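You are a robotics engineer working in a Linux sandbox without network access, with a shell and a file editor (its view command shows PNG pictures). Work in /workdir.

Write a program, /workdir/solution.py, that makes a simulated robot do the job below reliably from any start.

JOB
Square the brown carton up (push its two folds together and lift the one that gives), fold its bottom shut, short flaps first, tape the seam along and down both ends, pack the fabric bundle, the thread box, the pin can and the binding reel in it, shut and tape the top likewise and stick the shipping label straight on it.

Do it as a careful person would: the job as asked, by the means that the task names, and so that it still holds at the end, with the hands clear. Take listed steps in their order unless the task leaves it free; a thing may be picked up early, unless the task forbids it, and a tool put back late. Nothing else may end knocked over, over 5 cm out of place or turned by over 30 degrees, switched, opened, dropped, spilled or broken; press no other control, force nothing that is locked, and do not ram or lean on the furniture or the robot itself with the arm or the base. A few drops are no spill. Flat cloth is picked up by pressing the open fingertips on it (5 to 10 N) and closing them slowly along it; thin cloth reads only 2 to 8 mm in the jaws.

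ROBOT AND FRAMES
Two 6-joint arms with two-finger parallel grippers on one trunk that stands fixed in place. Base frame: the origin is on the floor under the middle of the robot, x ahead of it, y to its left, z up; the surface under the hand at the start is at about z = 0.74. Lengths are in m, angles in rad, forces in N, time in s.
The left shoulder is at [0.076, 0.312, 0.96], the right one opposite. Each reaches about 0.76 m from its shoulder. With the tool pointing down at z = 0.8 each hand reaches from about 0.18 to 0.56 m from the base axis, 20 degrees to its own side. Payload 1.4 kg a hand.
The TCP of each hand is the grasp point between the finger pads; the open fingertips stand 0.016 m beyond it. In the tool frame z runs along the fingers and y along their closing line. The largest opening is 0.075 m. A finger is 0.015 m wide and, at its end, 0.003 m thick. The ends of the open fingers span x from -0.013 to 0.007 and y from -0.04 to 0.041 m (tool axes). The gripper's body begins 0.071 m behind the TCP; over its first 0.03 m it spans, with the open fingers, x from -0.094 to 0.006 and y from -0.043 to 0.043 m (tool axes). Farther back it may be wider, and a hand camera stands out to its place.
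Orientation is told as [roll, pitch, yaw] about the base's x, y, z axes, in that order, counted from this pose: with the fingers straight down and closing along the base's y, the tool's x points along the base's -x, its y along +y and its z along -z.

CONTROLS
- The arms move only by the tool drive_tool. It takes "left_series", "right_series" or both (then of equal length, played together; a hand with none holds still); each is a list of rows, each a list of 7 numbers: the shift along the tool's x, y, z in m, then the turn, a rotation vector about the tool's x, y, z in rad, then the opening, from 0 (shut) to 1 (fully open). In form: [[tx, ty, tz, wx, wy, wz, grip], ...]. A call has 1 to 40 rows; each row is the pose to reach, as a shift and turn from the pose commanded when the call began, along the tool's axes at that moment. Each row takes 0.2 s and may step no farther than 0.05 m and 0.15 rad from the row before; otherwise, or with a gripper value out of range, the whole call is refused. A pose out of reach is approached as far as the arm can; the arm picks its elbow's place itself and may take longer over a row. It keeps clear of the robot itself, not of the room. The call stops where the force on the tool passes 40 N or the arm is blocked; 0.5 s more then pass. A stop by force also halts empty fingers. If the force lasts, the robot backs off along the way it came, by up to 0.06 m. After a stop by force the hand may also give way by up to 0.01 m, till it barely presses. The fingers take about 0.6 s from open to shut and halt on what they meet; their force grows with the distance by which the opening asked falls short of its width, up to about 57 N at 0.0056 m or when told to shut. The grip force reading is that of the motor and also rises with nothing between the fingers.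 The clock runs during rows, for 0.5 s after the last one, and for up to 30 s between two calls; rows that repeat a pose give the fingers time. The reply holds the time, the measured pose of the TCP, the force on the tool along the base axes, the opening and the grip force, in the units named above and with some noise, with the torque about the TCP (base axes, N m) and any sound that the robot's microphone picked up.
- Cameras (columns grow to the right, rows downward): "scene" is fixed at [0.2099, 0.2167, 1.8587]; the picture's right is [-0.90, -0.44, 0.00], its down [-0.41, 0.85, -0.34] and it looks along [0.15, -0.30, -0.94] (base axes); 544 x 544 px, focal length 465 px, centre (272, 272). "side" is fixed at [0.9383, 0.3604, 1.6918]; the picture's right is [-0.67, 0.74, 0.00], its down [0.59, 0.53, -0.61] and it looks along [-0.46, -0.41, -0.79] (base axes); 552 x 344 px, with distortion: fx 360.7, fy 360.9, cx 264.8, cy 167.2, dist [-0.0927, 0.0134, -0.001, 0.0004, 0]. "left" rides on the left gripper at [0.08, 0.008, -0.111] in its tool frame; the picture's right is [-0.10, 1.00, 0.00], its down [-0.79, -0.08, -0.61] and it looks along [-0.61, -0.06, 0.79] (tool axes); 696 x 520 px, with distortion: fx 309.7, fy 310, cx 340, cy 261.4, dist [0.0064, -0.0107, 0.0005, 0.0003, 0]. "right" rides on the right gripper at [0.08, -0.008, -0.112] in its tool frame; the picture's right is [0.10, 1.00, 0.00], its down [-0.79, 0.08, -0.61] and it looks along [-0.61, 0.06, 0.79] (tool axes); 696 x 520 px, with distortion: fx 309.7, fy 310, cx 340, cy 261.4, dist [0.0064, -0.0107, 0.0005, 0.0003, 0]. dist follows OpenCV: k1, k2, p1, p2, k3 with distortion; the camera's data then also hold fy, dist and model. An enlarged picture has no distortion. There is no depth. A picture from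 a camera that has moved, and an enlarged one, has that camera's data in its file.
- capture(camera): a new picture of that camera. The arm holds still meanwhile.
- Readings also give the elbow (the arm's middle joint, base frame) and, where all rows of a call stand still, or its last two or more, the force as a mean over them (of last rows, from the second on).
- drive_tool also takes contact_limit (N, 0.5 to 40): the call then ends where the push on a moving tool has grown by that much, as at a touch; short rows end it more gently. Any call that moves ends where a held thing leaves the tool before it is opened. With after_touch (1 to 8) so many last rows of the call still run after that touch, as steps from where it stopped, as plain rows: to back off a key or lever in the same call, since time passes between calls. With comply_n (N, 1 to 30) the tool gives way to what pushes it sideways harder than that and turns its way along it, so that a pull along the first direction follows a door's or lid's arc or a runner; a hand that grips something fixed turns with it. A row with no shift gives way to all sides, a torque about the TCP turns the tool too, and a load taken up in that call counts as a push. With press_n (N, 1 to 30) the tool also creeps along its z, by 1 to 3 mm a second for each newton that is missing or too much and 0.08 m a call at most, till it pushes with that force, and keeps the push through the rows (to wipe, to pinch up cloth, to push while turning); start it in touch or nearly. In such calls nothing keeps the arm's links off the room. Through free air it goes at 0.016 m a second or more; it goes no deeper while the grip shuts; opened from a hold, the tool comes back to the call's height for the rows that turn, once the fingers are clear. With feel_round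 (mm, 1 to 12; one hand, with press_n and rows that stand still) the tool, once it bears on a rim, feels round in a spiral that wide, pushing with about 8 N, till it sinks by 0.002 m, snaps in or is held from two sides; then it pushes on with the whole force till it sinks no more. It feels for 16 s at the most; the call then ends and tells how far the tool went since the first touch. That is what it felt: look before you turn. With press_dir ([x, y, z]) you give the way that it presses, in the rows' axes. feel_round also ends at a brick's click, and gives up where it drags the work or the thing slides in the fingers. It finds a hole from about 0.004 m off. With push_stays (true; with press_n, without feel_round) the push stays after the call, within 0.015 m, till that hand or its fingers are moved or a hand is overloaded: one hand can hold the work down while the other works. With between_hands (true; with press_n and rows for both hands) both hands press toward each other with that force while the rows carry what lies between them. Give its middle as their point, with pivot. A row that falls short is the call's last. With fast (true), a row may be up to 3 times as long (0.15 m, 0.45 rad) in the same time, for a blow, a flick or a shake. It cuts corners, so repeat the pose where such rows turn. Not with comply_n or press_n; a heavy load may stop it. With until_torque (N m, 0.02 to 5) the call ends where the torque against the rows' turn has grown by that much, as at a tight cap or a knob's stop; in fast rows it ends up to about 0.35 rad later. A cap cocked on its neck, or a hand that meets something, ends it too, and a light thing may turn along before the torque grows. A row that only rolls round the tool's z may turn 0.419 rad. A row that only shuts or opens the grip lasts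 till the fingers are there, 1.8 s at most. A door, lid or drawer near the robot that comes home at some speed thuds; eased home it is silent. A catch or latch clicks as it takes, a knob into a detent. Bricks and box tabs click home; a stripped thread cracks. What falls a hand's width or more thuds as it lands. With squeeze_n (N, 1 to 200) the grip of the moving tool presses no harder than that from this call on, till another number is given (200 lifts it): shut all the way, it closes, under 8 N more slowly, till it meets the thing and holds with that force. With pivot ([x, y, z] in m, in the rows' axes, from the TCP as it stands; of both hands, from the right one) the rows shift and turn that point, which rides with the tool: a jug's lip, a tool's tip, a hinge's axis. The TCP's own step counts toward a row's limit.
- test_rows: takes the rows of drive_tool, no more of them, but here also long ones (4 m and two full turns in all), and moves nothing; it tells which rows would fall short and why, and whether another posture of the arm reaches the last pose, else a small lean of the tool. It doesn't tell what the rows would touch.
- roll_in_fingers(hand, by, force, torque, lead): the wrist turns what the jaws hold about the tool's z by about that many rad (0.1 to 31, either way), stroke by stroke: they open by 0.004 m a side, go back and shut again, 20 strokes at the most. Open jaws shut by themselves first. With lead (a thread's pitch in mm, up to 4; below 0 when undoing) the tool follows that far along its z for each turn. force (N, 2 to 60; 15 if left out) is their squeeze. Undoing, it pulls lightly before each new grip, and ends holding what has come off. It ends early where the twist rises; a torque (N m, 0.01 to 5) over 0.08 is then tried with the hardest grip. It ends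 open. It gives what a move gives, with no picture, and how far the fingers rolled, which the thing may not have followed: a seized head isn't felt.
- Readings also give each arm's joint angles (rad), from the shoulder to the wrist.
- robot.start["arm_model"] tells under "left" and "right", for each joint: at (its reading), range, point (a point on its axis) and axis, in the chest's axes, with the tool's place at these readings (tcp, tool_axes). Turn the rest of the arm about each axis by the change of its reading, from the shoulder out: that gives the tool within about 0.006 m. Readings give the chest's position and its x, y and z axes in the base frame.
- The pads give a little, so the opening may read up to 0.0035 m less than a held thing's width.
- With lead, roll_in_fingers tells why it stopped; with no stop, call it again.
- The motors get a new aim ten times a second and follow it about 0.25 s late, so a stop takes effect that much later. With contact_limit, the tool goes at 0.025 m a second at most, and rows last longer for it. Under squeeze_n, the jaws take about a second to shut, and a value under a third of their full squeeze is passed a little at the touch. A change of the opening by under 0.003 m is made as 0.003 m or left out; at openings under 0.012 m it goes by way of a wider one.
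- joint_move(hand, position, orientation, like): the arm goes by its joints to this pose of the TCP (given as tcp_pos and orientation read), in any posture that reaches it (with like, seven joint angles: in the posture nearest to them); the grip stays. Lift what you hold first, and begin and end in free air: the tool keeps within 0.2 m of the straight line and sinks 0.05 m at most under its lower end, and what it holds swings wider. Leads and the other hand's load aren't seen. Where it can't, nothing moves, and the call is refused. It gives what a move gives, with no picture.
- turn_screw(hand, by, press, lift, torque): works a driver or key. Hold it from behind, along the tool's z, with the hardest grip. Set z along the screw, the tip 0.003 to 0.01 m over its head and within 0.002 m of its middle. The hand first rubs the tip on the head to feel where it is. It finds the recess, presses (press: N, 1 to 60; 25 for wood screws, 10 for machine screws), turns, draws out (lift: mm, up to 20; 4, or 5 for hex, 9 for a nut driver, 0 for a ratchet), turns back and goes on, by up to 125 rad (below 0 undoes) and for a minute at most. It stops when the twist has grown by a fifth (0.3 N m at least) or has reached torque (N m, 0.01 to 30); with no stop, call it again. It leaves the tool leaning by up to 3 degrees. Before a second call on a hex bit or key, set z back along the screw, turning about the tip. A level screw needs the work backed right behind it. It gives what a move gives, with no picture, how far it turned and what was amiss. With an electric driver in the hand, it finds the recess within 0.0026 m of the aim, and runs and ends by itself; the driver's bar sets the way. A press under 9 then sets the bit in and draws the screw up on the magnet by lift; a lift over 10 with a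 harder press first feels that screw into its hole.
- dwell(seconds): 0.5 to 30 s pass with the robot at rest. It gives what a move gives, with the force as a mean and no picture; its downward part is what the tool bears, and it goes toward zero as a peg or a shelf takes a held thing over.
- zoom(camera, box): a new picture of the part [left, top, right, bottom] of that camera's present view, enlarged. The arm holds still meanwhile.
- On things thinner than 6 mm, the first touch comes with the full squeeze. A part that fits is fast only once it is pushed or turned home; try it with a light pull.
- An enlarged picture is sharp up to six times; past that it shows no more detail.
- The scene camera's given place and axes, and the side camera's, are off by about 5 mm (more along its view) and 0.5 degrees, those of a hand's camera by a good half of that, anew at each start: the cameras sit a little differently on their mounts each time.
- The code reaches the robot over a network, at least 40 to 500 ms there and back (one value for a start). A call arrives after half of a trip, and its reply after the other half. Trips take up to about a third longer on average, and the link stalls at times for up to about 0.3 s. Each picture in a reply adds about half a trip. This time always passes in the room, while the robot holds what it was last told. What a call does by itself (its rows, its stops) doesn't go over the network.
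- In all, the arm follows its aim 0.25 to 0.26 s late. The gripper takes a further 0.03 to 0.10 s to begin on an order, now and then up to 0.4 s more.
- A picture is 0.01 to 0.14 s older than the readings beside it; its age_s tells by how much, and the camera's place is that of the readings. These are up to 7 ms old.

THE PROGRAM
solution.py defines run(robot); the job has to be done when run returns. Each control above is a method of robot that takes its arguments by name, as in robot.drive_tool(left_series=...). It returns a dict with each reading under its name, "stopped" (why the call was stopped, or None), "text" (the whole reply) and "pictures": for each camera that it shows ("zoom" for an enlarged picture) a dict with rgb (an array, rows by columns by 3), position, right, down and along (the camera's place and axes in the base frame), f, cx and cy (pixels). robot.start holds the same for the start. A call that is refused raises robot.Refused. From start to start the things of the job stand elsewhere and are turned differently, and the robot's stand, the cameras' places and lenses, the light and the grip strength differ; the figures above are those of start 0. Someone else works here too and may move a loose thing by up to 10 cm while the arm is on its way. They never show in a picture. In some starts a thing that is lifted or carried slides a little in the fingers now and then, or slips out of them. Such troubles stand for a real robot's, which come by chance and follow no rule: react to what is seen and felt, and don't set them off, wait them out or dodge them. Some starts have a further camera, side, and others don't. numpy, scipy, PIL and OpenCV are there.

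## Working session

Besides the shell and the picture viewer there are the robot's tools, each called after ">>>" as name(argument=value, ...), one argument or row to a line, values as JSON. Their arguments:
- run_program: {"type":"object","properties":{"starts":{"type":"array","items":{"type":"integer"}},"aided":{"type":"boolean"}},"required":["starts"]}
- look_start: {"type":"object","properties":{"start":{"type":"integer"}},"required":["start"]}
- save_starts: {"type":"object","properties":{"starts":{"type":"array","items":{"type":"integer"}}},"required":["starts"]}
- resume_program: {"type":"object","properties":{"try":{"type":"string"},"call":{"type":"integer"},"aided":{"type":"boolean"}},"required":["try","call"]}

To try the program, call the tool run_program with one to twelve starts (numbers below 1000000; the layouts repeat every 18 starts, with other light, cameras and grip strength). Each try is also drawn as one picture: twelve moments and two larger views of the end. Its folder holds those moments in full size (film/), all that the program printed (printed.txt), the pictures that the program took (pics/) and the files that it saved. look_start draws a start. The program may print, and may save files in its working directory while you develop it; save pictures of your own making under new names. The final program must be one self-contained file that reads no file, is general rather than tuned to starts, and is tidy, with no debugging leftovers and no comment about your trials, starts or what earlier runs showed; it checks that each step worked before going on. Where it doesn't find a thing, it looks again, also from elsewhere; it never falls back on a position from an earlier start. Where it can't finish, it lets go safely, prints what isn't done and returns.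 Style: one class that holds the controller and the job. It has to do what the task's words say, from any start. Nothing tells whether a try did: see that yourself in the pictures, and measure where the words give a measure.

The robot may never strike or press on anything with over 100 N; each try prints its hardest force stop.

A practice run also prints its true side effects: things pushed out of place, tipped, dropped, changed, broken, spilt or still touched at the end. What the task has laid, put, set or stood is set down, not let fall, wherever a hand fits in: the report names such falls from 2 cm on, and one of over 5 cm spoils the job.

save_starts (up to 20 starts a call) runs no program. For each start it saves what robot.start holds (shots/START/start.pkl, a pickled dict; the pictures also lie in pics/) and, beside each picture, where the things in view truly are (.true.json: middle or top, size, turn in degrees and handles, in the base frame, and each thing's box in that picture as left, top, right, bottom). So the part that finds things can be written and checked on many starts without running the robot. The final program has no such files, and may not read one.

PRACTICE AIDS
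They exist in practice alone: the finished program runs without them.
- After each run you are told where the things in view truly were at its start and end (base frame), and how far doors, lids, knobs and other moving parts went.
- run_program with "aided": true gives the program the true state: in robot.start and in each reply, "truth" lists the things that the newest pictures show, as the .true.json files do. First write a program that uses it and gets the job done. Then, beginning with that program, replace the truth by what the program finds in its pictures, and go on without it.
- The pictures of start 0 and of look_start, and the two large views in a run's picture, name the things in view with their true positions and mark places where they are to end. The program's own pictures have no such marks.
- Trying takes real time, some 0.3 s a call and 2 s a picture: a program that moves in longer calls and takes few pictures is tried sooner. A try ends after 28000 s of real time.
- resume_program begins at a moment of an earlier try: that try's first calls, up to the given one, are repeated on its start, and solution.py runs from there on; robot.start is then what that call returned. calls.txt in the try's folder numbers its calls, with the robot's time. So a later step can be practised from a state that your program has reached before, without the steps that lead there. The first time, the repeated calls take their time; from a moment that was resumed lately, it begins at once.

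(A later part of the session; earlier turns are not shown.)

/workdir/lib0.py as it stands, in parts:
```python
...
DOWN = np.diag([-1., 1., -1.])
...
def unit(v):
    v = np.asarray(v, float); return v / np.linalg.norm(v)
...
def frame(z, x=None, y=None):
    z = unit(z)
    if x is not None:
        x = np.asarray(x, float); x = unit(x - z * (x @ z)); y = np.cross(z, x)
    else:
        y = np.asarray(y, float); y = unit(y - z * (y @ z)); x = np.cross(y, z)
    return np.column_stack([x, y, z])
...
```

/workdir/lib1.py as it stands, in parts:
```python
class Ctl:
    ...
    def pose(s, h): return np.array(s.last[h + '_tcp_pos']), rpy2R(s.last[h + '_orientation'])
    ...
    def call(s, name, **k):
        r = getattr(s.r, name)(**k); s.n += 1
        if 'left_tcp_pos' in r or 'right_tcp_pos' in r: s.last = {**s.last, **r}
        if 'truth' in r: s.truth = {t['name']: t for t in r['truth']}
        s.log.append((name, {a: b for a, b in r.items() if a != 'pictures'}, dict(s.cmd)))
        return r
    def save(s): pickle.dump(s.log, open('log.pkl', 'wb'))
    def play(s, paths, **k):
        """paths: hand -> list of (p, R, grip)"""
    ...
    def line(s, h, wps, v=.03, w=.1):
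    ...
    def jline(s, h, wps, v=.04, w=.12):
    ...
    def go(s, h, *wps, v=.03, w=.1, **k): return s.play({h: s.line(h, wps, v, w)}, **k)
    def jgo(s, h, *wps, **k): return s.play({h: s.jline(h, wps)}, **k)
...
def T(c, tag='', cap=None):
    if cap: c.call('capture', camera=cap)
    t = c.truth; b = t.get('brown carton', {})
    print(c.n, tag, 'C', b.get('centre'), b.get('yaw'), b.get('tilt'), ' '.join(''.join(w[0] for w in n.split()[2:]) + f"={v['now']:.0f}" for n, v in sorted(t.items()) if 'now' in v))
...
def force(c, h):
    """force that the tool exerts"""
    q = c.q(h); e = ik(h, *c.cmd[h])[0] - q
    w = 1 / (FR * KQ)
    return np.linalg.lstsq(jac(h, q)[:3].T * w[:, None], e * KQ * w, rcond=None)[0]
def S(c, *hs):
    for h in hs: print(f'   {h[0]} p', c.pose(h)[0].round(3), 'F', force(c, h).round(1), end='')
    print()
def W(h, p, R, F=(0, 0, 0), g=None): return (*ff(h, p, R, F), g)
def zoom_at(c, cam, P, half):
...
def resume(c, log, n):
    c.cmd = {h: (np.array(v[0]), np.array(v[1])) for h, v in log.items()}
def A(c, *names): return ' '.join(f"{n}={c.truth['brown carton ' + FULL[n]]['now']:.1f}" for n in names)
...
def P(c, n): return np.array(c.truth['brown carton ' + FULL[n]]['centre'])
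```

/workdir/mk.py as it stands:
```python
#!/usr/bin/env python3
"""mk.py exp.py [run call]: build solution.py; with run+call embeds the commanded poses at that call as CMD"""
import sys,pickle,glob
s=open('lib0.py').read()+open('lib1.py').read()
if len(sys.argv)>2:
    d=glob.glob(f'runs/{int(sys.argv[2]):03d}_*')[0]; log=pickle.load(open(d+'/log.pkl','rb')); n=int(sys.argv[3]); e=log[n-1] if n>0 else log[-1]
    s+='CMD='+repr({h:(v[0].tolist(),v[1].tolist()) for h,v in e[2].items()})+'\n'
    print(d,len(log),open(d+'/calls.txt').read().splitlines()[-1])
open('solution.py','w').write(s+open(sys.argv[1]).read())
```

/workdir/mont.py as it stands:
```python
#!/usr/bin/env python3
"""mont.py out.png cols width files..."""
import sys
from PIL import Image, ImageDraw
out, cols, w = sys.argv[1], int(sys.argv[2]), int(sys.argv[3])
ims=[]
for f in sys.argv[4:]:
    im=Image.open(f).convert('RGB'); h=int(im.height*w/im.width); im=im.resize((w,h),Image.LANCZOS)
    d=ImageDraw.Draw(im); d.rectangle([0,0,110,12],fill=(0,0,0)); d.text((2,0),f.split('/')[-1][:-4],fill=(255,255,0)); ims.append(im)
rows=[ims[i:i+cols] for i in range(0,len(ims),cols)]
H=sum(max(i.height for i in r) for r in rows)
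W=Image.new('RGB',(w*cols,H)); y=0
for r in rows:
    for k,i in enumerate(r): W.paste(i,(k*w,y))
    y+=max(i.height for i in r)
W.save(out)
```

```bash
cd /workdir
cat > e5.py <<'E'
def run(robot):
    c = Ctl(robot); c.call('capture',camera='scene')
    t=c.truth['brown carton']; x=t['centre'][0]; yl=t['centre'][1]+.102; yr=yl-.36
    def RS(t,k=.25): return frame([0.0,-np.sin(np.radians(t)),-np.cos(np.radians(t))], x=[-k,-1,0])
    def RN(t): return frame([0.1,np.sin(np.radians(t)),-np.cos(np.radians(t))], x=[-1,0,0])
    TIP=np.array([.007,0,.016]); TR=np.array([0,0,.016])
    def tip(h): return c.pose(h)[0]+c.pose(h)[1]@(TIP if h=='left' else TR)
    def WL(p,R,F=(0,0,0)): return W('left',p-R@TIP,R,F,.02)
    def WR(p,R,F=(0,0,0),g=.02): return W('right',p-R@TR,R,F,g)
    RL=RS(12,0); RR=RN(0)
    c.play({'right': c.jline('right', [([.35,-.3,.95],DOWN,.02),WR([x,yr-.015,.85],RR), WR([x,yr-.015,.77],RR)]), 'left': c.jline('left', [WL([x,yl+.012,.86],RL), WL([x,yl+.012,.77],RL)])})
    c.play({'right': c.line('right', [WR([x,yr-.015,.73],RR)],v=.01), 'left': c.line('left', [WL([x,yl+.012,.728],RL)],v=.01)})
    pl=tip('left'); pr=tip('right'); print(pl,pr); zr=pr[2]
    c.play({'right': c.line('right', [WR([x,pl[1]-.364,zr],RR,[0,3,0])],v=.008)}); S(c,'left','right'); print(tip('left'),tip('right'))
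    pr=tip('right'); pr[2]=zr; L=tip('left')[1]-pr[1]
    def both(h,f):
        p=np.array([x,pr[1]+np.sqrt(L**2-h*h),pl[2]+h]); d=unit([0,pr[1]-p[1],-h])*f
        c.play({'left': c.line('left', [WL(p,RL,d+[0,0,-3*(h==0)])],v=.008), 'right': c.line('right', [WR(pr,RR,[0,-d[1],-6])],v=.008)})
        a=c.truth['brown carton left wall']['now']; print(f"f{f} h{h}: tilt {c.truth['brown carton']['tilt']} a {a}",end=' | ')
        return a
    for h,f in ((0,7),(.03,10),(.06,13),(.07,16),(.08,19),(.08,22),(.08,26),(.08,30)):
        if both(h,f)>10: break
    else:
        T(c); S(c,'left','right'); c.save(); return
    T(c); S(c,'left','right')
    def arc(a,f,RL,RR):
        a=np.radians(a); p=np.array([x,pr[1]+.162+.203*np.cos(a),pl[2]+.203*np.sin(a)]); d=unit(pr-p)*f
        c.play({'left': c.line('left', [WL(p,RL,d)],v=.008,w=.06), 'right': c.line('right', [WR(pr,RR,[0,-d[1],-6])],v=.008,w=.06)})
        print(A(c,'lw'),tip('left'),end=''); S(c,'left','right')
    R2=frame([0.2,-0.4,-1], x=[-1,-1.5,0])
    arc(45,6,RL,RN(10)); arc(60,6,R2,RN(35)); arc(75,5,R2,RN(50)); arc(90,4,R2,RN(56)); arc(105,3,R2,RN(56))
    for a in (90,75,60,45): arc(a,0,R2,RN(56))
    c.go('left',(c.pose('left')[0]+[0,.04,0],)); 
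    for i in range(3): c.call('dwell',seconds=3); print(A(c,'lw'),end=' ')
    T(c)
    c.save()
E
python3 mk.py e5.py
```

```text
(no output)
```

>>> run_program(
  starts=[5],
  aided=true,
)

```text
start 5: the program ran to its end; ended at 21 s after 12 calls; force stops 0; side effects: wr carton is still touched; wr carton left is still touched; wr carton back is still touched; picture: runs/023_start5/film.png
truly, at the start (base frame, m): brown carton middle [0.499, 0.164, 0.742], turned -90.0 degrees; fabric bundle middle [0.415, 0.359, 0.756], turned 75.0 degrees; brown carton inside top [0.462, 0.164, 0.821], turned -90.0 degrees; thread box middle [0.518, 0.42, 0.755], turned -93.0 degrees; pin can middle [0.438, -0.167, 0.753], turned -144.0 degrees; binding reel middle [0.44, -0.312, 0.757], turned 58.0 degrees; shipping label middle [0.635, 0.4, 0.815], turned -76.0 degrees
truly, at the end (base frame, m): brown carton middle [0.496, 0.18, 0.79], turned -89.0 degrees; fabric bundle middle [0.415, 0.359, 0.756], turned 75.0 degrees; brown carton inside top [0.46, 0.164, 0.869], turned -89.0 degrees; thread box middle [0.518, 0.42, 0.755], turned -93.0 degrees; pin can middle [0.438, -0.167, 0.753], turned -144.0 degrees; binding reel middle [0.44, -0.312, 0.757], turned 58.0 degrees; shipping label middle [0.635, 0.4, 0.815], turned -76.0 degrees; brown carton left wall middle [0.496, 0.202, 0.802], turned to 2.0 degrees (shut 90.0, open 0.0); brown carton back wall middle [0.498, 0.026, 0.769], turned to 178.0 degrees (shut 90.0, open 0.0); brown carton left bottom flap middle [0.417, 0.201, 0.803], turned to 0.0 degrees (shut 90.0, open 0.0); brown carton left top flap middle [0.576, 0.203, 0.8], turned to 0.0 degrees (shut 90.0, open 0.0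); brown carton back top flap middle [0.581, 0.027, 0.768], turned to 0.0 degrees (shut 90.0, open 0.0); brown carton back bottom flap middle [0.415, 0.025, 0.771], turned to 0.0 degrees (shut 90.0, open 0.0); brown carton front bottom flap middle [0.413, 0.179, 0.792], turned to 0.0 degrees (shut 90.0, open 0.0); brown carton front top flap middle [0.58, 0.182, 0.789], turned to -0.0 degrees (shut 90.0, open 0.0); red tape gun middle [0.658, -0.155, 0.769], turned 29.0 degrees
truly, parts that move: brown carton right wall turns from 90 (shut) to 0 (open) degrees: 2 at the start, 2 to 2 on the way, 2 at the end; brown carton left wall turns from 90 (shut) to 0 (open) degrees: 2 at the start, 2 to 2 on the way, 2 at the end; brown carton back wall turns from 90 (shut) to 0 (open) degrees: 178 at the start, 178 to 178 on the way, 178 at the end; brown carton right bottom flap turns from 90 (shut) to 0 (open) degrees: -0 at the start, -0 to -0 on the way, -0 at the end; brown carton right top flap turns from 90 (shut) to 0 (open) degrees: -0 at the start, -0 to -0 on the way, -0 at the end; brown carton left top flap turns from 90 (shut) to 0 (open) degrees: 0 at the start, 0 to 0 on the way, 0 at the end; brown carton left bottom flap turns from 90 (shut) to 0 (open) degrees: 0 at the start, 0 to 0 on the way, 0 at the end; brown carton back bottom flap turns from 90 (shut) to 0 (open) degrees: 0 at the start, 0 to 0 on the way, 0 at the end
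[0.5034 0.2818 0.7425] [ 0.503  -0.1085  0.7396]
   l p [0.509 0.293 0.757] F [ 0.6 -1.5 -2.9]   r p [ 0.498 -0.083  0.758] F [-0.1  2.7 -1.5]
[0.5095 0.2831 0.7427] [ 0.4992 -0.0827  0.7421]
f7 h0: tilt 1 a 2.0 | f10 h0.03: tilt 3 a 2.0 | f13 h0.06: tilt 8 a 2.0 | f16 h0.07: tilt 9 a 2.0 | f19 h0.08: tilt 11 a 2.0 | f22 h0.08: tilt 11 a 2.0 | f26 h0.08: tilt 11 a 2.0 | f30 h0.08: tilt 11 a 2.0 | 12  C [0.496, 0.181, 0.79] -89.0 11 bbf=0 btf=0 bw=178 lbf=0 ltf=0 lw=2 rbf=-0 rtf=-0 rw=2
   l p [0.492 0.278 0.828] F [ -0.2 -27.5  -3.9]   r p [ 0.494 -0.075  0.757] F [ 0.5 28.  -6.7]
```

```bash
cd /workdir && cat > e6.py <<'E'
def run(robot):
    c = Ctl(robot); c.call('capture',camera='scene')
    t=c.truth['brown carton']; x=t['centre'][0]-.004; yl=t['centre'][1]+.102; yr=yl-.36
    G=.5 if x>.48 else .02
    def RS(t,k=.25): return frame([0.0,-np.sin(np.radians(t)),-np.cos(np.radians(t))], x=[-k,-1,0])
    def RN(t): return frame([0.1,np.sin(np.radians(t)),-np.cos(np.radians(t))], x=[-1,0,0])
    TIP=np.array([.007,0,.016]); TR=np.array([0,0,.016])
    def tip(h): return c.pose(h)[0]+c.pose(h)[1]@(TIP if h=='left' else TR)
    def WL(p,R,F=(0,0,0)): return W('left',p-R@TIP,R,F,G)
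    def WR(p,R,F=(0,0,0),g=.02): return W('right',p-R@TR,R,F,g)
    RL=RS(11.3,0); RR=RN(0)
    c.play({'right': c.jline('right', [WR([x,yr-.013,.85],RR), WR([x,yr-.013,.76],RR)]), 'left': c.jline('left', [WL([x-.05,yl+.004,.88],RL), WL([x-.02,yl+.004,.76],RL)])})
    c.play({'right': c.line('right', [WR([x,yr-.013,.729],RR)],v=.01), 'left': c.line('left', [WL([x,yl+.004,.728],RL)],v=.01)})
    pl=tip('left'); pr=tip('right'); print(pl,pr); L=.355
    def both(h,f):
        p=np.array([x,pr[1]+np.sqrt(L**2-h*h),pl[2]+h+.001]); d=unit([0,pr[1]-p[1],-h])*f
        c.play({'left': c.line('left', [WL(p,RL,d)],v=.008), 'right': c.line('right', [WR(pr,RR,[0,-d[1],-8])],v=.008)})
        a=c.truth['brown carton left wall']['now']; print(f"f{f} h{h}: a {a} tipL {tip('left').round(4)} tipR {tip('right').round(4)} C {c.truth['brown carton']['centre']} {c.truth['brown carton']['tilt']}")
        return a
    for h,f in ((0,1),(0,8),(.03,10),(.06,15),(.09,20),(.12,20),(.15,22),(.18,26)):
        if both(h,f)>10: break
    S(c,'left','right')
    c.save()
E
python3 mk.py e6.py
```

```text
(no output)
```

>>> run_program(
  starts=[5,9],
  aided=true,
)

```text
start 5: the program ran to its end; ended at 15 s after 8 calls; force stops 0; side effects: wr carton is still touched; wr carton left is still touched; wr carton back is still touched; picture: runs/024_start5/film.png
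truly, at the start (base frame, m): brown carton middle [0.499, 0.164, 0.742], turned -90.0 degrees; fabric bundle middle [0.415, 0.359, 0.756], turned 75.0 degrees; brown carton inside top [0.462, 0.164, 0.821], turned -90.0 degrees; thread box middle [0.518, 0.42, 0.755], turned -93.0 degrees; pin can middle [0.438, -0.167, 0.753], turned -144.0 degrees; binding reel middle [0.44, -0.312, 0.757], turned 58.0 degrees; shipping label middle [0.635, 0.4, 0.815], turned -76.0 degrees
truly, at the end (base frame, m): brown carton middle [0.495, 0.156, 0.781], turned -89.0 degrees; fabric bundle middle [0.415, 0.359, 0.756], turned 75.0 degrees; brown carton inside top [0.458, 0.125, 0.854], turned -89.0 degrees; thread box middle [0.518, 0.42, 0.755], turned -93.0 degrees; pin can middle [0.438, -0.167, 0.753], turned -144.0 degrees; binding reel middle [0.44, -0.312, 0.757], turned 58.0 degrees; shipping label middle [0.635, 0.4, 0.815], turned -76.0 degrees; brown carton left wall middle [0.495, 0.171, 0.826], turned to 24.6 degrees (shut 90.0, open 0.0); brown carton back wall middle [0.499, -0.001, 0.79], turned to 155.4 degrees (shut 90.0, open 0.0); brown carton left bottom flap middle [0.415, 0.169, 0.826], turned to -0.0 degrees (shut 90.0, open 0.0); brown carton left top flap middle [0.574, 0.173, 0.826], turned to -0.0 degrees (shut 90.0, open 0.0); brown carton back bottom flap middle [0.416, -0.003, 0.79], turned to -0.0 degrees (shut 90.0, open 0.0); brown carton back top flap middle [0.582, 0.001, 0.79], turned to -0.0 degrees (shut 90.0, open 0.0); brown carton front bottom flap middle [0.412, 0.154, 0.781], turned to -0.0 degrees (shut 90.0, open 0.0); brown carton front top flap middle [0.579, 0.158, 0.781], turned to -0.0 degrees (shut 90.0, open 0.0);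 red tape gun middle [0.658, -0.155, 0.769], turned 29.0 degrees
truly, parts that move: brown carton right wall turns from 90 (shut) to 0 (open) degrees: 2 at the start, 2 to 23.9 on the way, 23.9 at the end; brown carton left wall turns from 90 (shut) to 0 (open) degrees: 2 at the start, 2 to 24.6 on the way, 24.6 at the end; brown carton back wall turns from 90 (shut) to 0 (open) degrees: 178 at the start, 155.4 to 178 on the way, 155.4 at the end; brown carton left bottom flap turns from 90 (shut) to 0 (open) degrees: 0 at the start, 0 to 0 on the way, -0 at the end; brown carton right bottom flap turns from 90 (shut) to 0 (open) degrees: -0 at the start, -0 to -0 on the way, 0 at the end; brown carton right top flap turns from 90 (shut) to 0 (open) degrees: -0 at the start, -0 to -0 on the way, 0 at the end; brown carton back bottom flap turns from 90 (shut) to 0 (open) degrees: 0 at the start, 0 to 0 on the way, -0 at the end; brown carton front bottom flap turns from 90 (shut) to 0 (open) degrees: 0 at the start, 0 to 0 on the way, -0 at the end
[0.4852 0.274  0.7428] [ 0.4997 -0.1058  0.7394]
f1 h0: a 2.0 tipL [0.4923 0.2604 0.7432] tipR [ 0.4988 -0.1055  0.7393] C [0.497, 0.163, 0.742] 0
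f8 h0: a 2.0 tipL [0.4931 0.2578 0.7432] tipR [ 0.4973 -0.1032  0.7397] C [0.496, 0.163, 0.742] 0
f10 h0.03: a 2.0 tipL [0.4889 0.2564 0.7622] tipR [ 0.4972 -0.1024  0.7396] C [0.495, 0.163, 0.754] 3
f15 h0.06: a 2.0 tipL [0.4874 0.2523 0.7913] tipR [ 0.4967 -0.1012  0.7397] C [0.494, 0.162, 0.775] 7
f20 h0.09: a 23.9 tipL [0.4894 0.2403 0.8211] tipR [ 0.4963 -0.0995  0.74  ] C [0.495, 0.157, 0.78] 22
   l p [0.49  0.25  0.836] F [ -0.  -19.5  -3.6]   r p [ 0.495 -0.1    0.756] F [ 0.2 18.5 -7.6]

start 9: the program ran to its end; ended at 14 s after 8 calls; force stops 0; side effects: wr carton is still touched; wr carton left is still touched; wr carton back is still touched; picture: runs/024_start9/film.png
truly, at the start (base frame, m): brown carton middle [0.456, 0.074, 0.742], turned -90.0 degrees; fabric bundle middle [0.356, 0.354, 0.756], turned -99.0 degrees; brown carton inside top [0.418, 0.074, 0.821], turned -90.0 degrees; thread box middle [0.44, 0.332, 0.755], turned 73.0 degrees; pin can middle [0.331, -0.262, 0.753], turned -1.0 degrees; binding reel middle [0.333, -0.344, 0.757], turned -143.0 degrees; shipping label middle [0.543, 0.277, 0.815], turned -90.0 degrees; brown carton back bottom flap middle [0.374, -0.082, 0.751], turned to 0.0 degrees (shut 90.0, open 0.0); brown carton back wall middle [0.457, -0.082, 0.751], turned to 178.0 degrees (shut 90.0, open 0.0); brown carton front bottom flap middle [0.373, 0.074, 0.742], turned to 0.0 degrees (shut 90.0, open 0.0); brown carton left bottom flap middle [0.376, 0.097, 0.748], turned to 0.0 degrees (shut 90.0, open 0.0); brown carton back top flap middle [0.541, -0.081, 0.751], turned to 0.0 degrees (shut 90.0, open 0.0); brown carton left wall middle [0.456, 0.098, 0.748], turned to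 2.0 degrees (shut 90.0, open 0.0); brown carton front top flap middle [0.539, 0.075, 0.742], turned to 0.0 degrees (shut 90.0, open 0.0); brown carton left top flap middle [0.535, 0.098, 0.748], turned to 0.0 degrees (shut 90.0, open 0.0); red tape gun middle [0.588, -0.299, 0.769], turned 10.0 degrees
truly, at the end (base frame, m): brown carton middle [0.456, 0.061, 0.782], turned -89.0 degrees; fabric bundle middle [0.356, 0.354, 0.756], turned -99.0 degrees; brown carton inside top [0.42, 0.029, 0.855], turned -89.0 degrees; thread box middle [0.44, 0.332, 0.755], turned 73.0 degrees; pin can middle [0.331, -0.262, 0.753], turned -1.0 degrees; binding reel middle [0.333, -0.344, 0.757], turned -143.0 degrees; shipping label middle [0.543, 0.277, 0.815], turned -90.0 degrees; brown carton left wall middle [0.456, 0.076, 0.829], turned to 25.4 degrees (shut 90.0, open 0.0); brown carton back wall middle [0.46, -0.096, 0.791], turned to 154.6 degrees (shut 90.0, open 0.0); brown carton left bottom flap middle [0.377, 0.074, 0.829], turned to -0.0 degrees (shut 90.0, open 0.0); brown carton left top flap middle [0.536, 0.078, 0.829], turned to -0.0 degrees (shut 90.0, open 0.0); brown carton back bottom flap middle [0.377, -0.098, 0.791], turned to -0.0 degrees (shut 90.0, open 0.0); brown carton front bottom flap middle [0.373, 0.059, 0.782], turned to -0.0 degrees (shut 90.0, open 0.0); brown carton back top flap middle [0.543, -0.094, 0.791], turned to -0.0 degrees (shut 90.0, open 0.0); brown carton front top flap middle [0.54, 0.063, 0.782], turned to -0.0 degrees (shut 90.0, open 0.0); red tape gun middle [0.588, -0.299, 0.769], turned 10.0 degrees
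truly, parts that move: brown carton back bottom flap turns from 90 (shut) to 0 (open) degrees: 0 at the start, 0 to 0 on the way, -0 at the end; brown carton back wall turns from 90 (shut) to 0 (open) degrees: 178 at the start, 154.6 to 178 on the way, 154.6 at the end; brown carton front bottom flap turns from 90 (shut) to 0 (open) degrees: 0 at the start, 0 to 0 on the way, -0 at the end; brown carton left bottom flap turns from 90 (shut) to 0 (open) degrees: 0 at the start, 0 to 0 on the way, -0 at the end; brown carton back top flap turns from 90 (shut) to 0 (open) degrees: 0 at the start, 0 to 0 on the way, -0 at the end; brown carton left wall turns from 90 (shut) to 0 (open) degrees: 2 at the start, 2 to 25.4 on the way, 25.4 at the end; brown carton front top flap turns from 90 (shut) to 0 (open) degrees: 0 at the start, 0 to 0 on the way, -0 at the end; brown carton left top flap turns from 90 (shut) to 0 (open) degrees: 0 at the start, 0 to 0 on the way, -0 at the end
[0.4383 0.1801 0.7384] [ 0.4562 -0.1937  0.7401]
f1 h0: a 2.0 tipL [0.439  0.1671 0.7395] tipR [ 0.455  -0.1915  0.7396] C [0.454, 0.068, 0.742] 0
f8 h0: a 2.0 tipL [0.4389 0.1647 0.74  ] tipR [ 0.4545 -0.1878  0.7399] C [0.454, 0.068, 0.742] 0
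f10 h0.03: a 2.0 tipL [0.4412 0.1641 0.759 ] tipR [ 0.4546 -0.1873  0.7398] C [0.456, 0.068, 0.754] 3
f15 h0.06: a 2.0 tipL [0.4406 0.1608 0.7863] tipR [ 0.4545 -0.1856  0.7401] C [0.455, 0.067, 0.774] 7
f20 h0.09: a 25.4 tipL [0.4417 0.1464 0.8217] tipR [ 0.4547 -0.1836  0.7405] C [0.456, 0.061, 0.782] 23
   l p [0.442 0.156 0.836] F [ -0.  -17.4  -1.7]   r p [ 0.453 -0.184  0.756] F [-0.  17.7 -7.6]
```

```bash
cd /workdir
cat > e7.py <<'E'
def run(robot):
    c = Ctl(robot); resume(c,CMD,0); c.grip={'left':.5,'right':.02}; c.call('capture',camera='scene')
    x=.495; G=.02
    def RS(t,k=.25): return frame([0.0,-np.sin(np.radians(t)),-np.cos(np.radians(t))], x=[-k,-1,0])
    def RN(t): return frame([0.1,np.sin(np.radians(t)),-np.cos(np.radians(t))], x=[-1,0,0])
    TIP=np.array([.007,0,.016]); TR=np.array([0,0,.016])
    def tip(h): return c.pose(h)[0]+c.pose(h)[1]@(TIP if h=='left' else TR)
    def WL(p,R,F=(0,0,0)): return W('left',p-R@TIP,R,F,.5)
    def WR(p,R,F=(0,0,0),g=.02): return W('right',p-R@TR,R,F,g)
    RL=RS(11.3,0); pr=np.array([.4997,-.1045,.7394])
    def arc(a,f,RL,RR):
        a=np.radians(a); p=np.array([x,pr[1]+.16+.203*np.cos(a),.742+.203*np.sin(a)]); d=unit(pr-p)*f
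        c.play({'left': c.line('left', [WL(p,RL,d)],v=.008,w=.06), 'right': c.line('right', [WR(pr,RR,[0,-d[1],-6])],v=.008,w=.06)})
        print(A(c,'lw'),tip('left').round(3),end=''); S(c,'left','right')
    R2=frame([0.1,-0.4,-1], x=[-.1,-1,0])
    arc(40,8,RL,RN(10)); arc(60,6,R2,RN(35)); arc(75,5,R2,RN(50)); arc(90,4,R2,RN(56)); arc(105,3,R2,RN(56))
    for a in (90,75,60,45): arc(a,0,R2,RN(56))
    c.go('left',(c.pose('left')[0]+[0,.06,0],)); 
    for i in range(3): c.call('dwell',seconds=3); print(A(c,'lw'),end=' ')
    T(c)
    c.save()
E
ls runs/024*; python3 - <<'E'
import re
s=open('mk.py').read()
s=s.replace("d=glob.glob(f'runs/{int(sys.argv[2]):03d}_*')[0]","a=sys.argv[2].split('_'); d=glob.glob(f'runs/{int(a[0]):03d}_start'+(a[1] if len(a)>1 else '*'))[0]")
open('mk.py','w').write(s)
E
python3 mk.py e7.py 24_5 0
```

```text
runs/024_start5:
calls.txt
film
film.png
log.pkl
pics
printed.txt
solution.py

runs/024_start9:
calls.txt
film
film.png
log.pkl
pics
printed.txt
solution.py
runs/024_start5 8 8 14.6 s drive_tool
```

>>> resume_program(
  try="024_start5",
  call=8,
  aided=true,
)

```text
start 5: the program ran to its end; ended at 47 s after 14 calls; force stops 0; side effects: none; picture: runs/025_start5/film.png
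truly, at the start (base frame, m): brown carton middle [0.499, 0.164, 0.742], turned -90.0 degrees; fabric bundle middle [0.415, 0.359, 0.756], turned 75.0 degrees; brown carton inside top [0.462, 0.164, 0.821], turned -90.0 degrees; thread box middle [0.518, 0.42, 0.755], turned -93.0 degrees; pin can middle [0.438, -0.167, 0.753], turned -144.0 degrees; binding reel middle [0.44, -0.312, 0.757], turned 58.0 degrees; shipping label middle [0.635, 0.4, 0.815], turned -76.0 degrees
truly, at the end (base frame, m): brown carton middle [0.504, 0.161, 0.742], turned -91.0 degrees; fabric bundle middle [0.415, 0.359, 0.756], turned 75.0 degrees; brown carton inside top [0.466, 0.161, 0.822], turned -91.0 degrees; thread box middle [0.518, 0.42, 0.755], turned -93.0 degrees; pin can middle [0.438, -0.167, 0.753], turned -144.0 degrees; binding reel middle [0.44, -0.312, 0.757], turned 58.0 degrees; shipping label middle [0.635, 0.4, 0.815], turned -76.0 degrees; brown carton right wall middle [0.502, -0.002, 0.792], turned to 39.5 degrees (shut 90.0, open 0.0); brown carton left wall middle [0.504, 0.203, 0.795], turned to 39.5 degrees (shut 90.0, open 0.0); brown carton right bottom flap middle [0.423, -0.001, 0.792], turned to 1.3 degrees (shut 90.0, open 0.0); brown carton left bottom flap middle [0.425, 0.204, 0.795], turned to 0.1 degrees (shut 90.0, open 0.0); brown carton right top flap middle [0.582, -0.003, 0.792], turned to 0.0 degrees (shut 90.0, open 0.0); brown carton left top flap middle [0.584, 0.202, 0.795], turned to 0.1 degrees (shut 90.0, open 0.0); brown carton back wall middle [0.503, 0.04, 0.845], turned to 140.5 degrees (shut 90.0, open 0.0); red tape gun middle [0.658, -0.155, 0.769], turned 29.0 degrees; brown carton back bottom flap middle [0.419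, 0.041, 0.845], turned to -0.0 degrees (shut 90.0, open 0.0)
truly, parts that move: brown carton right wall turns from 90 (shut) to 0 (open) degrees: 2 at the start, 2 to 108.9 on the way, 39.5 at the end; brown carton left wall turns from 90 (shut) to 0 (open) degrees: 2 at the start, 2 to 108.9 on the way, 39.5 at the end; brown carton back wall turns from 90 (shut) to 0 (open) degrees: 178 at the start, 71.1 to 178 on the way, 140.5 at the end; brown carton left bottom flap turns from 90 (shut) to 0 (open) degrees: 0 at the start, 0 to 0.1 on the way, 0.1 at the end; brown carton right bottom flap turns from 90 (shut) to 0 (open) degrees: -0 at the start, -0 to 3.7 on the way, 1.3 at the end; brown carton right top flap turns from 90 (shut) to 0 (open) degrees: -0 at the start, -0 to -0 on the way, 0 at the end; brown carton back bottom flap turns from 90 (shut) to 0 (open) degrees: 0 at the start, 0 to 0 on the way, -0 at the end; brown carton front bottom flap turns from 90 (shut) to 0 (open) degrees: 0 at the start, 0 to 0 on the way, 0 at the end
lw=38.4 [0.491 0.22  0.864]   l p [0.491 0.23  0.878] F [ 0.2 -9.1 -3.8]   r p [ 0.497 -0.105  0.755] F [ 0.5  7.3 -1.8]
lw=58.9 [0.49  0.165 0.916]   l p [0.49  0.177 0.928] F [ 1.4 -7.8 -6.4]   r p [ 0.499 -0.11   0.752] F [-1.   2.7 -2.1]
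lw=77.6 [0.494 0.107 0.943]   l p [0.494 0.119 0.955] F [ 0.5 -4.1 -5.4]   r p [ 0.502 -0.113  0.75 ] F [-0.8  1.2 -2.6]
lw=94.1 [0.492 0.05  0.951]   l p [0.491 0.062 0.963] F [ 0.  -1.4 -4.2]   r p [ 0.503 -0.114  0.749] F [-0.9  0.1 -3. ]
lw=108.9 [ 0.491 -0.001  0.945]   l p [0.491 0.012 0.956] F [ 0.9 -1.7 -5.4]   r p [ 0.503 -0.116  0.749] F [-1.1 -0.5 -3.6]
lw=95.1 [0.499 0.05  0.952]   l p [0.499 0.063 0.964] F [-0.3  0.8 -0.8]   r p [ 0.504 -0.117  0.748] F [-1.1 -1.2 -3.9]
lw=78.6 [0.501 0.106 0.944]   l p [0.501 0.118 0.956] F [-0.1 -0.2 -1.6]   r p [ 0.504 -0.117  0.748] F [-1.1 -1.2 -3.9]
lw=61.7 [0.498 0.158 0.92 ]   l p [0.498 0.17  0.933] F [-0.4 -0.2  0. ]   r p [ 0.504 -0.117  0.748] F [-1.1 -1.2 -3.9]
lw=47.4 [0.496 0.199 0.889]   l p [0.496 0.212 0.902] F [ 0.1 -0.   0.8]   r p [ 0.504 -0.117  0.749] F [-1.1 -1.2 -3.9]
lw=39.5 lw=39.5 lw=39.5 14  C [0.504, 0.161, 0.742] -91.0 0 bbf=-0 bw=140 lbf=0 ltf=0 lw=40 rbf=1 rtf=0 rw=40
```

```bash
cd /workdir
cat > e7.py <<'E'
def run(robot):
    c = Ctl(robot); resume(c,CMD,0); c.grip={'left':.5,'right':.02}; c.call('capture',camera='scene')
    x=.495
    TIP=np.array([.007,0,.016]); TR=np.array([0,0,.016])
    def tip(h): return c.pose(h)[0]+c.pose(h)[1]@(TIP if h=='left' else TR)
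    def WL(p,R,F=(0,0,0)): return W('left',p-R@TIP,R,F,.05)
    c.go('right',(c.pose('right')[0]+[0,-.02,.03],),(c.pose('right')[0]+[-.1,-.2,.2],)); print(A(c,'lw'))
    def arc(a,f,RL):
        a=np.radians(a); p=np.array([x,.0555+.203*np.cos(a),.742+.203*np.sin(a)]); d=unit([0,-.03-p[1],.74-p[2]])*f
        c.play({'left': c.line('left', [WL(p,RL,d)],v=.008,w=.06)})
        print(A(c,'lw'),P(c,'rw'),tip('left').round(3),end=''); S(c,'left')
    R2=frame([0.3,-0.5,-1], x=[-.5,-1,0]); R3=frame([0.5,-0.7,-1], x=[-.9,-1,0])
    arc(110,3,R2)
    for a in (120,130,140,150): arc(a,3,R3)
    for a in (135,120,105,90,75): arc(a,0,R3 if a>100 else R2)
    c.go('left',(c.pose('left')[0]+[0,.06,0],)); 
    for i in range(2): c.call('dwell',seconds=3); print(A(c,'lw'),end=' ')
    T(c)
    c.save()
E
python3 mk.py e7.py 25 6
```

```text
runs/025_start5 14 22 47.0 s dwell
```

>>> resume_program(
  try="025_start5",
  call=14,
  aided=true,
)

```text
start 5: the program crashed; ended at 32 s after 3 calls; force stops 0; side effects: wr carton is still touched; picture: runs/026_start5/film.png
truly, at the start (base frame, m): brown carton middle [0.499, 0.164, 0.742], turned -90.0 degrees; fabric bundle middle [0.415, 0.359, 0.756], turned 75.0 degrees; brown carton inside top [0.462, 0.164, 0.821], turned -90.0 degrees; thread box middle [0.518, 0.42, 0.755], turned -93.0 degrees; pin can middle [0.438, -0.167, 0.753], turned -144.0 degrees; binding reel middle [0.44, -0.312, 0.757], turned 58.0 degrees; shipping label middle [0.635, 0.4, 0.815], turned -76.0 degrees
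truly, at the end (base frame, m): brown carton middle [0.498, -0.008, 0.91], turned 87.0 degrees; fabric bundle middle [0.415, 0.359, 0.756], turned 75.0 degrees; brown carton inside top [0.457, -0.078, 0.876], turned 87.0 degrees; thread box middle [0.518, 0.42, 0.755], turned -93.0 degrees; pin can middle [0.438, -0.167, 0.753], turned -144.0 degrees; binding reel middle [0.44, -0.312, 0.757], turned 58.0 degrees; shipping label middle [0.635, 0.4, 0.815], turned -76.0 degrees; brown carton front bottom flap middle [0.415, -0.004, 0.909], turned to 1.4 degrees (shut 90.0, open 0.0); brown carton front top flap middle [0.581, -0.013, 0.91], turned to -0.0 degrees (shut 90.0, open 0.0); brown carton left wall middle [0.492, -0.122, 0.966], turned to 86.5 degrees (shut 90.0, open 0.0); brown carton left bottom flap middle [0.412, -0.117, 0.966], turned to -0.0 degrees (shut 90.0, open 0.0); brown carton left top flap middle [0.571, -0.126, 0.966], turned to -0.0 degrees (shut 90.0, open 0.0); brown carton right bottom flap middle [0.417, -0.031, 0.779], turned to 1.3 degrees (shut 90.0, open 0.0); brown carton back wall middle [0.49, -0.149, 0.835], turned to 93.5 degrees (shut 90.0, open 0.0); brown carton back bottom flap middle [0.407, -0.144, 0.835], turned to -0.0 degrees (shut 90.0, open 0.0); brown carton back top flap middle [0.573, -0.154, 0.835], turned to -0.0 degrees (shut 90.0, open 0.0)
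truly, parts that move: brown carton left wall turns from 90 (shut) to 0 (open) degrees: 23.9 at the start, 23.9 to 108.9 on the way, 86.5 at the end; brown carton back wall turns from 90 (shut) to 0 (open) degrees: 156.1 at the start, 71.1 to 156.1 on the way, 93.5 at the end; brown carton right bottom flap turns from 90 (shut) to 0 (open) degrees: 0 at the start, 0 to 3.7 on the way, 1.3 at the end; brown carton left bottom flap turns from 90 (shut) to 0 (open) degrees: -0 at the start, -0 to -0 on the way, -0 at the end; brown carton left top flap turns from 90 (shut) to 0 (open) degrees: -0 at the start, -0 to -0 on the way, -0 at the end; brown carton back bottom flap turns from 90 (shut) to 0 (open) degrees: -0 at the start, -0 to -0 on the way, -0 at the end; brown carton back top flap turns from 90 (shut) to 0 (open) degrees: -0 at the start, -0 to -0 on the way, -0 at the end; brown carton front bottom flap turns from 90 (shut) to 0 (open) degrees: -0 at the start, -0 to 1.7 on the way, 1.4 at the end
lw=105.5
Traceback (most recent call last):
  File "solution.py", line 179, in run
    arc(110,3,R2)
    ~~~^^^^^^^^^^
  File "solution.py", line 177, in arc
    print(A(c,'lw'),P(c,'rw'),tip('left').round(3),end=''); S(c,'left')
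                    ~^^^^^^^^
  File "solution.py", line 165, in P
    def P(c, n): return np.array(c.truth['brown carton ' + FULL[n]]['centre'])
                                 ~~~~~~~^^^^^^^^^^^^^^^^^^^^^^^^^^^
KeyError: 'brown carton right wall'
```

```bash
cd /workdir && python3 - <<'E'
s=open('lib1.py').read()
s=s.replace("if 'truth' in r: s.truth = {t['name']: t for t in r['truth']}","if 'truth' in r: s.truth = {**getattr(s, 'truth', {}), **{t['name']: t for t in r['truth']}}")
open('lib1.py','w').write(s)
E
cat > e7.py <<'E'
def run(robot):
    c = Ctl(robot); resume(c,CMD,0); c.grip={'left':.5,'right':.02}; c.call('capture',camera='scene')
    TR=np.array([0,0,.016])
    def tip(h): return c.pose(h)[0]+c.pose(h)[1]@TR
    def WT(h,p,R,F=(0,0,0),g=.02): return W(h,np.asarray(p)-R@TR,R,F,g)
    RR=frame([.45,.35,-1],x=[-1,-.8,0])
    p=c.pose('right')[0]; R=c.cmd['right'][1]
    c.go('right',(p+[0,-.03,.02],),(p+[0,-.06,.15],)); top=P(c,'lw'); print(A(c,'lw'),top)
    g=top+[0,-.03,0]
    c.jgo('right',WT('right',g+[0,-.1,.05],RR),WT('right',g+[0,0,.03],RR)); c.go('right',WT('right',g,RR,[0,0,-6]),v=.008); S(c,'right'); print(A(c,'lw'))
    c.go('left',(c.pose('left')[0]+[0,.03,.02],),(c.pose('left')[0]+[-.1,.15,.03],)); print(A(c,'lw'))
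    for i in range(2):
        a=c.truth['brown carton left wall']['now']; c.go('right',(c.cmd['right'][0]+[0,.203*np.radians(a-90),0],),v=.005)
    T(c); S(c,'right')
    t=c.truth['brown carton left bottom flap']; hp=np.array(t['pivot']); print(t)
    def RP(p): return frame([np.cos(np.radians(p)),-.45,-np.sin(np.radians(p))],x=[-.3,0,-1])
    def pt(a,rho=.052,o=.006): a=np.radians(a); return hp+[-rho*np.cos(a)-o*np.sin(a),.025,-rho*np.sin(a)+o*np.cos(a)]
    def wp(a,**k): return WT('left',pt(a,**k),RP(np.clip(40-(a-30)*.4,-5,40)))
    c.jgo('left',wp(-25)); cur=-25
    def to(a1):
        nonlocal cur
        c.go('left',*[wp(a) for a in np.linspace(cur,a1,max(2,int(abs(a1-cur)/8)))],v=.015); cur=a1
    for a in (30,60,90,120,150):
        to(a); s=A(c,'lbf','lw','fbf','bbf'); F=force(c,'left'); to(-20 if a<100 else 0); print(a,s,F.round(1),'->',A(c,'lbf'))
    c.call('dwell',seconds=10); T(c)
    zoom_at(c,'scene',[.45,0,.85],.2)
    c.save()
E
python3 mk.py e7.py 25 5
```

```text
runs/025_start5 14 22 47.0 s dwell
```

>>> resume_program(
  try="025_start5",
  call=13,
  aided=true,
)

```text
start 5: the program ran to its end; ended at 85 s after 21 calls; force stops 0; side effects: none; picture: runs/027_start5/film.png
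truly, at the start (base frame, m): brown carton middle [0.499, 0.164, 0.742], turned -90.0 degrees; fabric bundle middle [0.415, 0.359, 0.756], turned 75.0 degrees; brown carton inside top [0.462, 0.164, 0.821], turned -90.0 degrees; thread box middle [0.518, 0.42, 0.755], turned -93.0 degrees; pin can middle [0.438, -0.167, 0.753], turned -144.0 degrees; binding reel middle [0.44, -0.312, 0.757], turned 58.0 degrees; shipping label middle [0.635, 0.4, 0.815], turned -76.0 degrees
truly, at the end (base frame, m): brown carton middle [0.532, 0.093, 0.742], turned -94.0 degrees; fabric bundle middle [0.415, 0.359, 0.756], turned 75.0 degrees; brown carton inside top [0.495, 0.095, 0.821], turned -94.0 degrees; thread box middle [0.518, 0.42, 0.755], turned -93.0 degrees; pin can middle [0.438, -0.192, 0.753], turned -143.0 degrees; binding reel middle [0.44, -0.312, 0.757], turned 58.0 degrees; shipping label middle [0.635, 0.4, 0.815], turned -76.0 degrees; brown carton back bottom flap middle [0.44, -0.032, 0.831], turned to 0.0 degrees (shut 90.0, open 0.0); brown carton back wall middle [0.523, -0.037, 0.831], turned to 146.8 degrees (shut 90.0, open 0.0); brown carton right wall middle [0.521, -0.075, 0.785], turned to 33.2 degrees (shut 90.0, open 0.0); brown carton back top flap middle [0.606, -0.043, 0.831], turned to -0.5 degrees (shut 90.0, open 0.0); brown carton left bottom flap middle [0.456, 0.135, 0.788], turned to 0.6 degrees (shut 90.0, open 0.0); brown carton right top flap middle [0.6, -0.08, 0.785], turned to 0.5 degrees (shut 90.0, open 0.0); brown carton front bottom flap middle [0.449, 0.099, 0.742], turned to 0.5 degrees (shut 90.0, open 0.0); brown carton left wall middle [0.535, 0.13, 0.788], turned to 33.2 degrees (shut 90.0, open 0.0); brown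 carton left top flap middle [0.614, 0.124, 0.788], turned to 0.1 degrees (shut 90.0, open 0.0)
truly, parts that move: brown carton left wall turns from 90 (shut) to 0 (open) degrees: 23.9 at the start, 23.9 to 94.1 on the way, 33.2 at the end; brown carton back wall turns from 90 (shut) to 0 (open) degrees: 156.1 at the start, 85.9 to 156.1 on the way, 146.8 at the end; brown carton right bottom flap turns from 90 (shut) to 0 (open) degrees: 0 at the start, 0 to 3.7 on the way, 1.3 at the end; brown carton left bottom flap turns from 90 (shut) to 0 (open) degrees: -0 at the start, -0 to 6.9 on the way, 0.6 at the end; brown carton left top flap turns from 90 (shut) to 0 (open) degrees: -0 at the start, -0 to 0.1 on the way, 0.1 at the end; brown carton back bottom flap turns from 90 (shut) to 0 (open) degrees: -0 at the start, -0 to -0 on the way, 0 at the end; brown carton back top flap turns from 90 (shut) to 0 (open) degrees: -0 at the start, -0.5 to -0 on the way, -0.5 at the end; brown carton front bottom flap turns from 90 (shut) to 0 (open) degrees: -0 at the start, -0.4 to 1.7 on the way, 0.5 at the end
lw=90.7 [ 0.492 -0.028  0.95 ]
   r p [ 0.48  -0.071  0.958] F [ 0.6  1.1 -5.4]
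lw=90.4
lw=89.6
7  C [0.503, 0.056, 0.845] -92.0 89 bbf=-0 btf=-0 bw=91 fbf=1 ftf=-0 lbf=-0 ltf=0 lw=89 rbf=1
   r p [ 0.482 -0.068  0.957] F [ 0.3 -0.  -4.7]
{'name': 'brown carton left bottom flap', 'centre': [0.42, -0.019, 0.948], 'handles': [[0.388, -0.042, 0.948]], 'moves': 'turns', 'axis': [-0.04, -1.0, 0.0], 'pivot': [0.46, -0.02, 0.948], 'now': -0.0, 'shut_open': [90.0, 0.0]}
30 lbf=4.8 lw=88.8 fbf=1.4 bbf=-0.0 [ 2.5 -1.7 -4. ] -> lbf=1.6
60 lbf=6.9 lw=88.7 fbf=1.4 bbf=-0.0 [-0.7  1.4 -2.5] -> lbf=1.6
90 lbf=2.7 lw=88.8 fbf=1.4 bbf=-0.0 [ 4.8 -1.6 -6.1] -> lbf=1.6
120 lbf=1.2 lw=49.7 fbf=-0.4 bbf=0.0 [ 0.5 -0.5 -2. ] -> lbf=0.6
150 lbf=0.6 lw=33.2 fbf=0.5 bbf=0.0 [ 5.6 -3.1 -0.6] -> lbf=0.6
19  C [0.532, 0.093, 0.742] -94.0 0 bbf=0 btf=-0 bw=147 fbf=0 ftf=1 lbf=1 ltf=0 lw=33 rbf=1
```

```bash
cd /workdir && ls runs/027_start5/film; python3 mont.py v/a.png 4 390 $(ls runs/027_start5/film/*scene* | tail -n +3| head -8)
```

```text
00_13s.png
01_20s.png
02_24s.png
03_29s.png
04_35s.png
05_41s.png
06_54s.png
07_61s.png
08_70s.png
09_85s.png
10_85s.png
11_85s.pngls: cannot access 'runs/027_start5/film/*scene*': No such file or directory
Traceback (most recent call last):
AttributeError: '_idat' object has no attribute 'fileno'

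During handling of the above exception, another exception occurred:

Traceback (most recent call last):
  File "/workdir/mont.py", line 16, in <module>
    W.save(out)
    ~~~~~~^^^^^
ValueError: cannot write empty image
```

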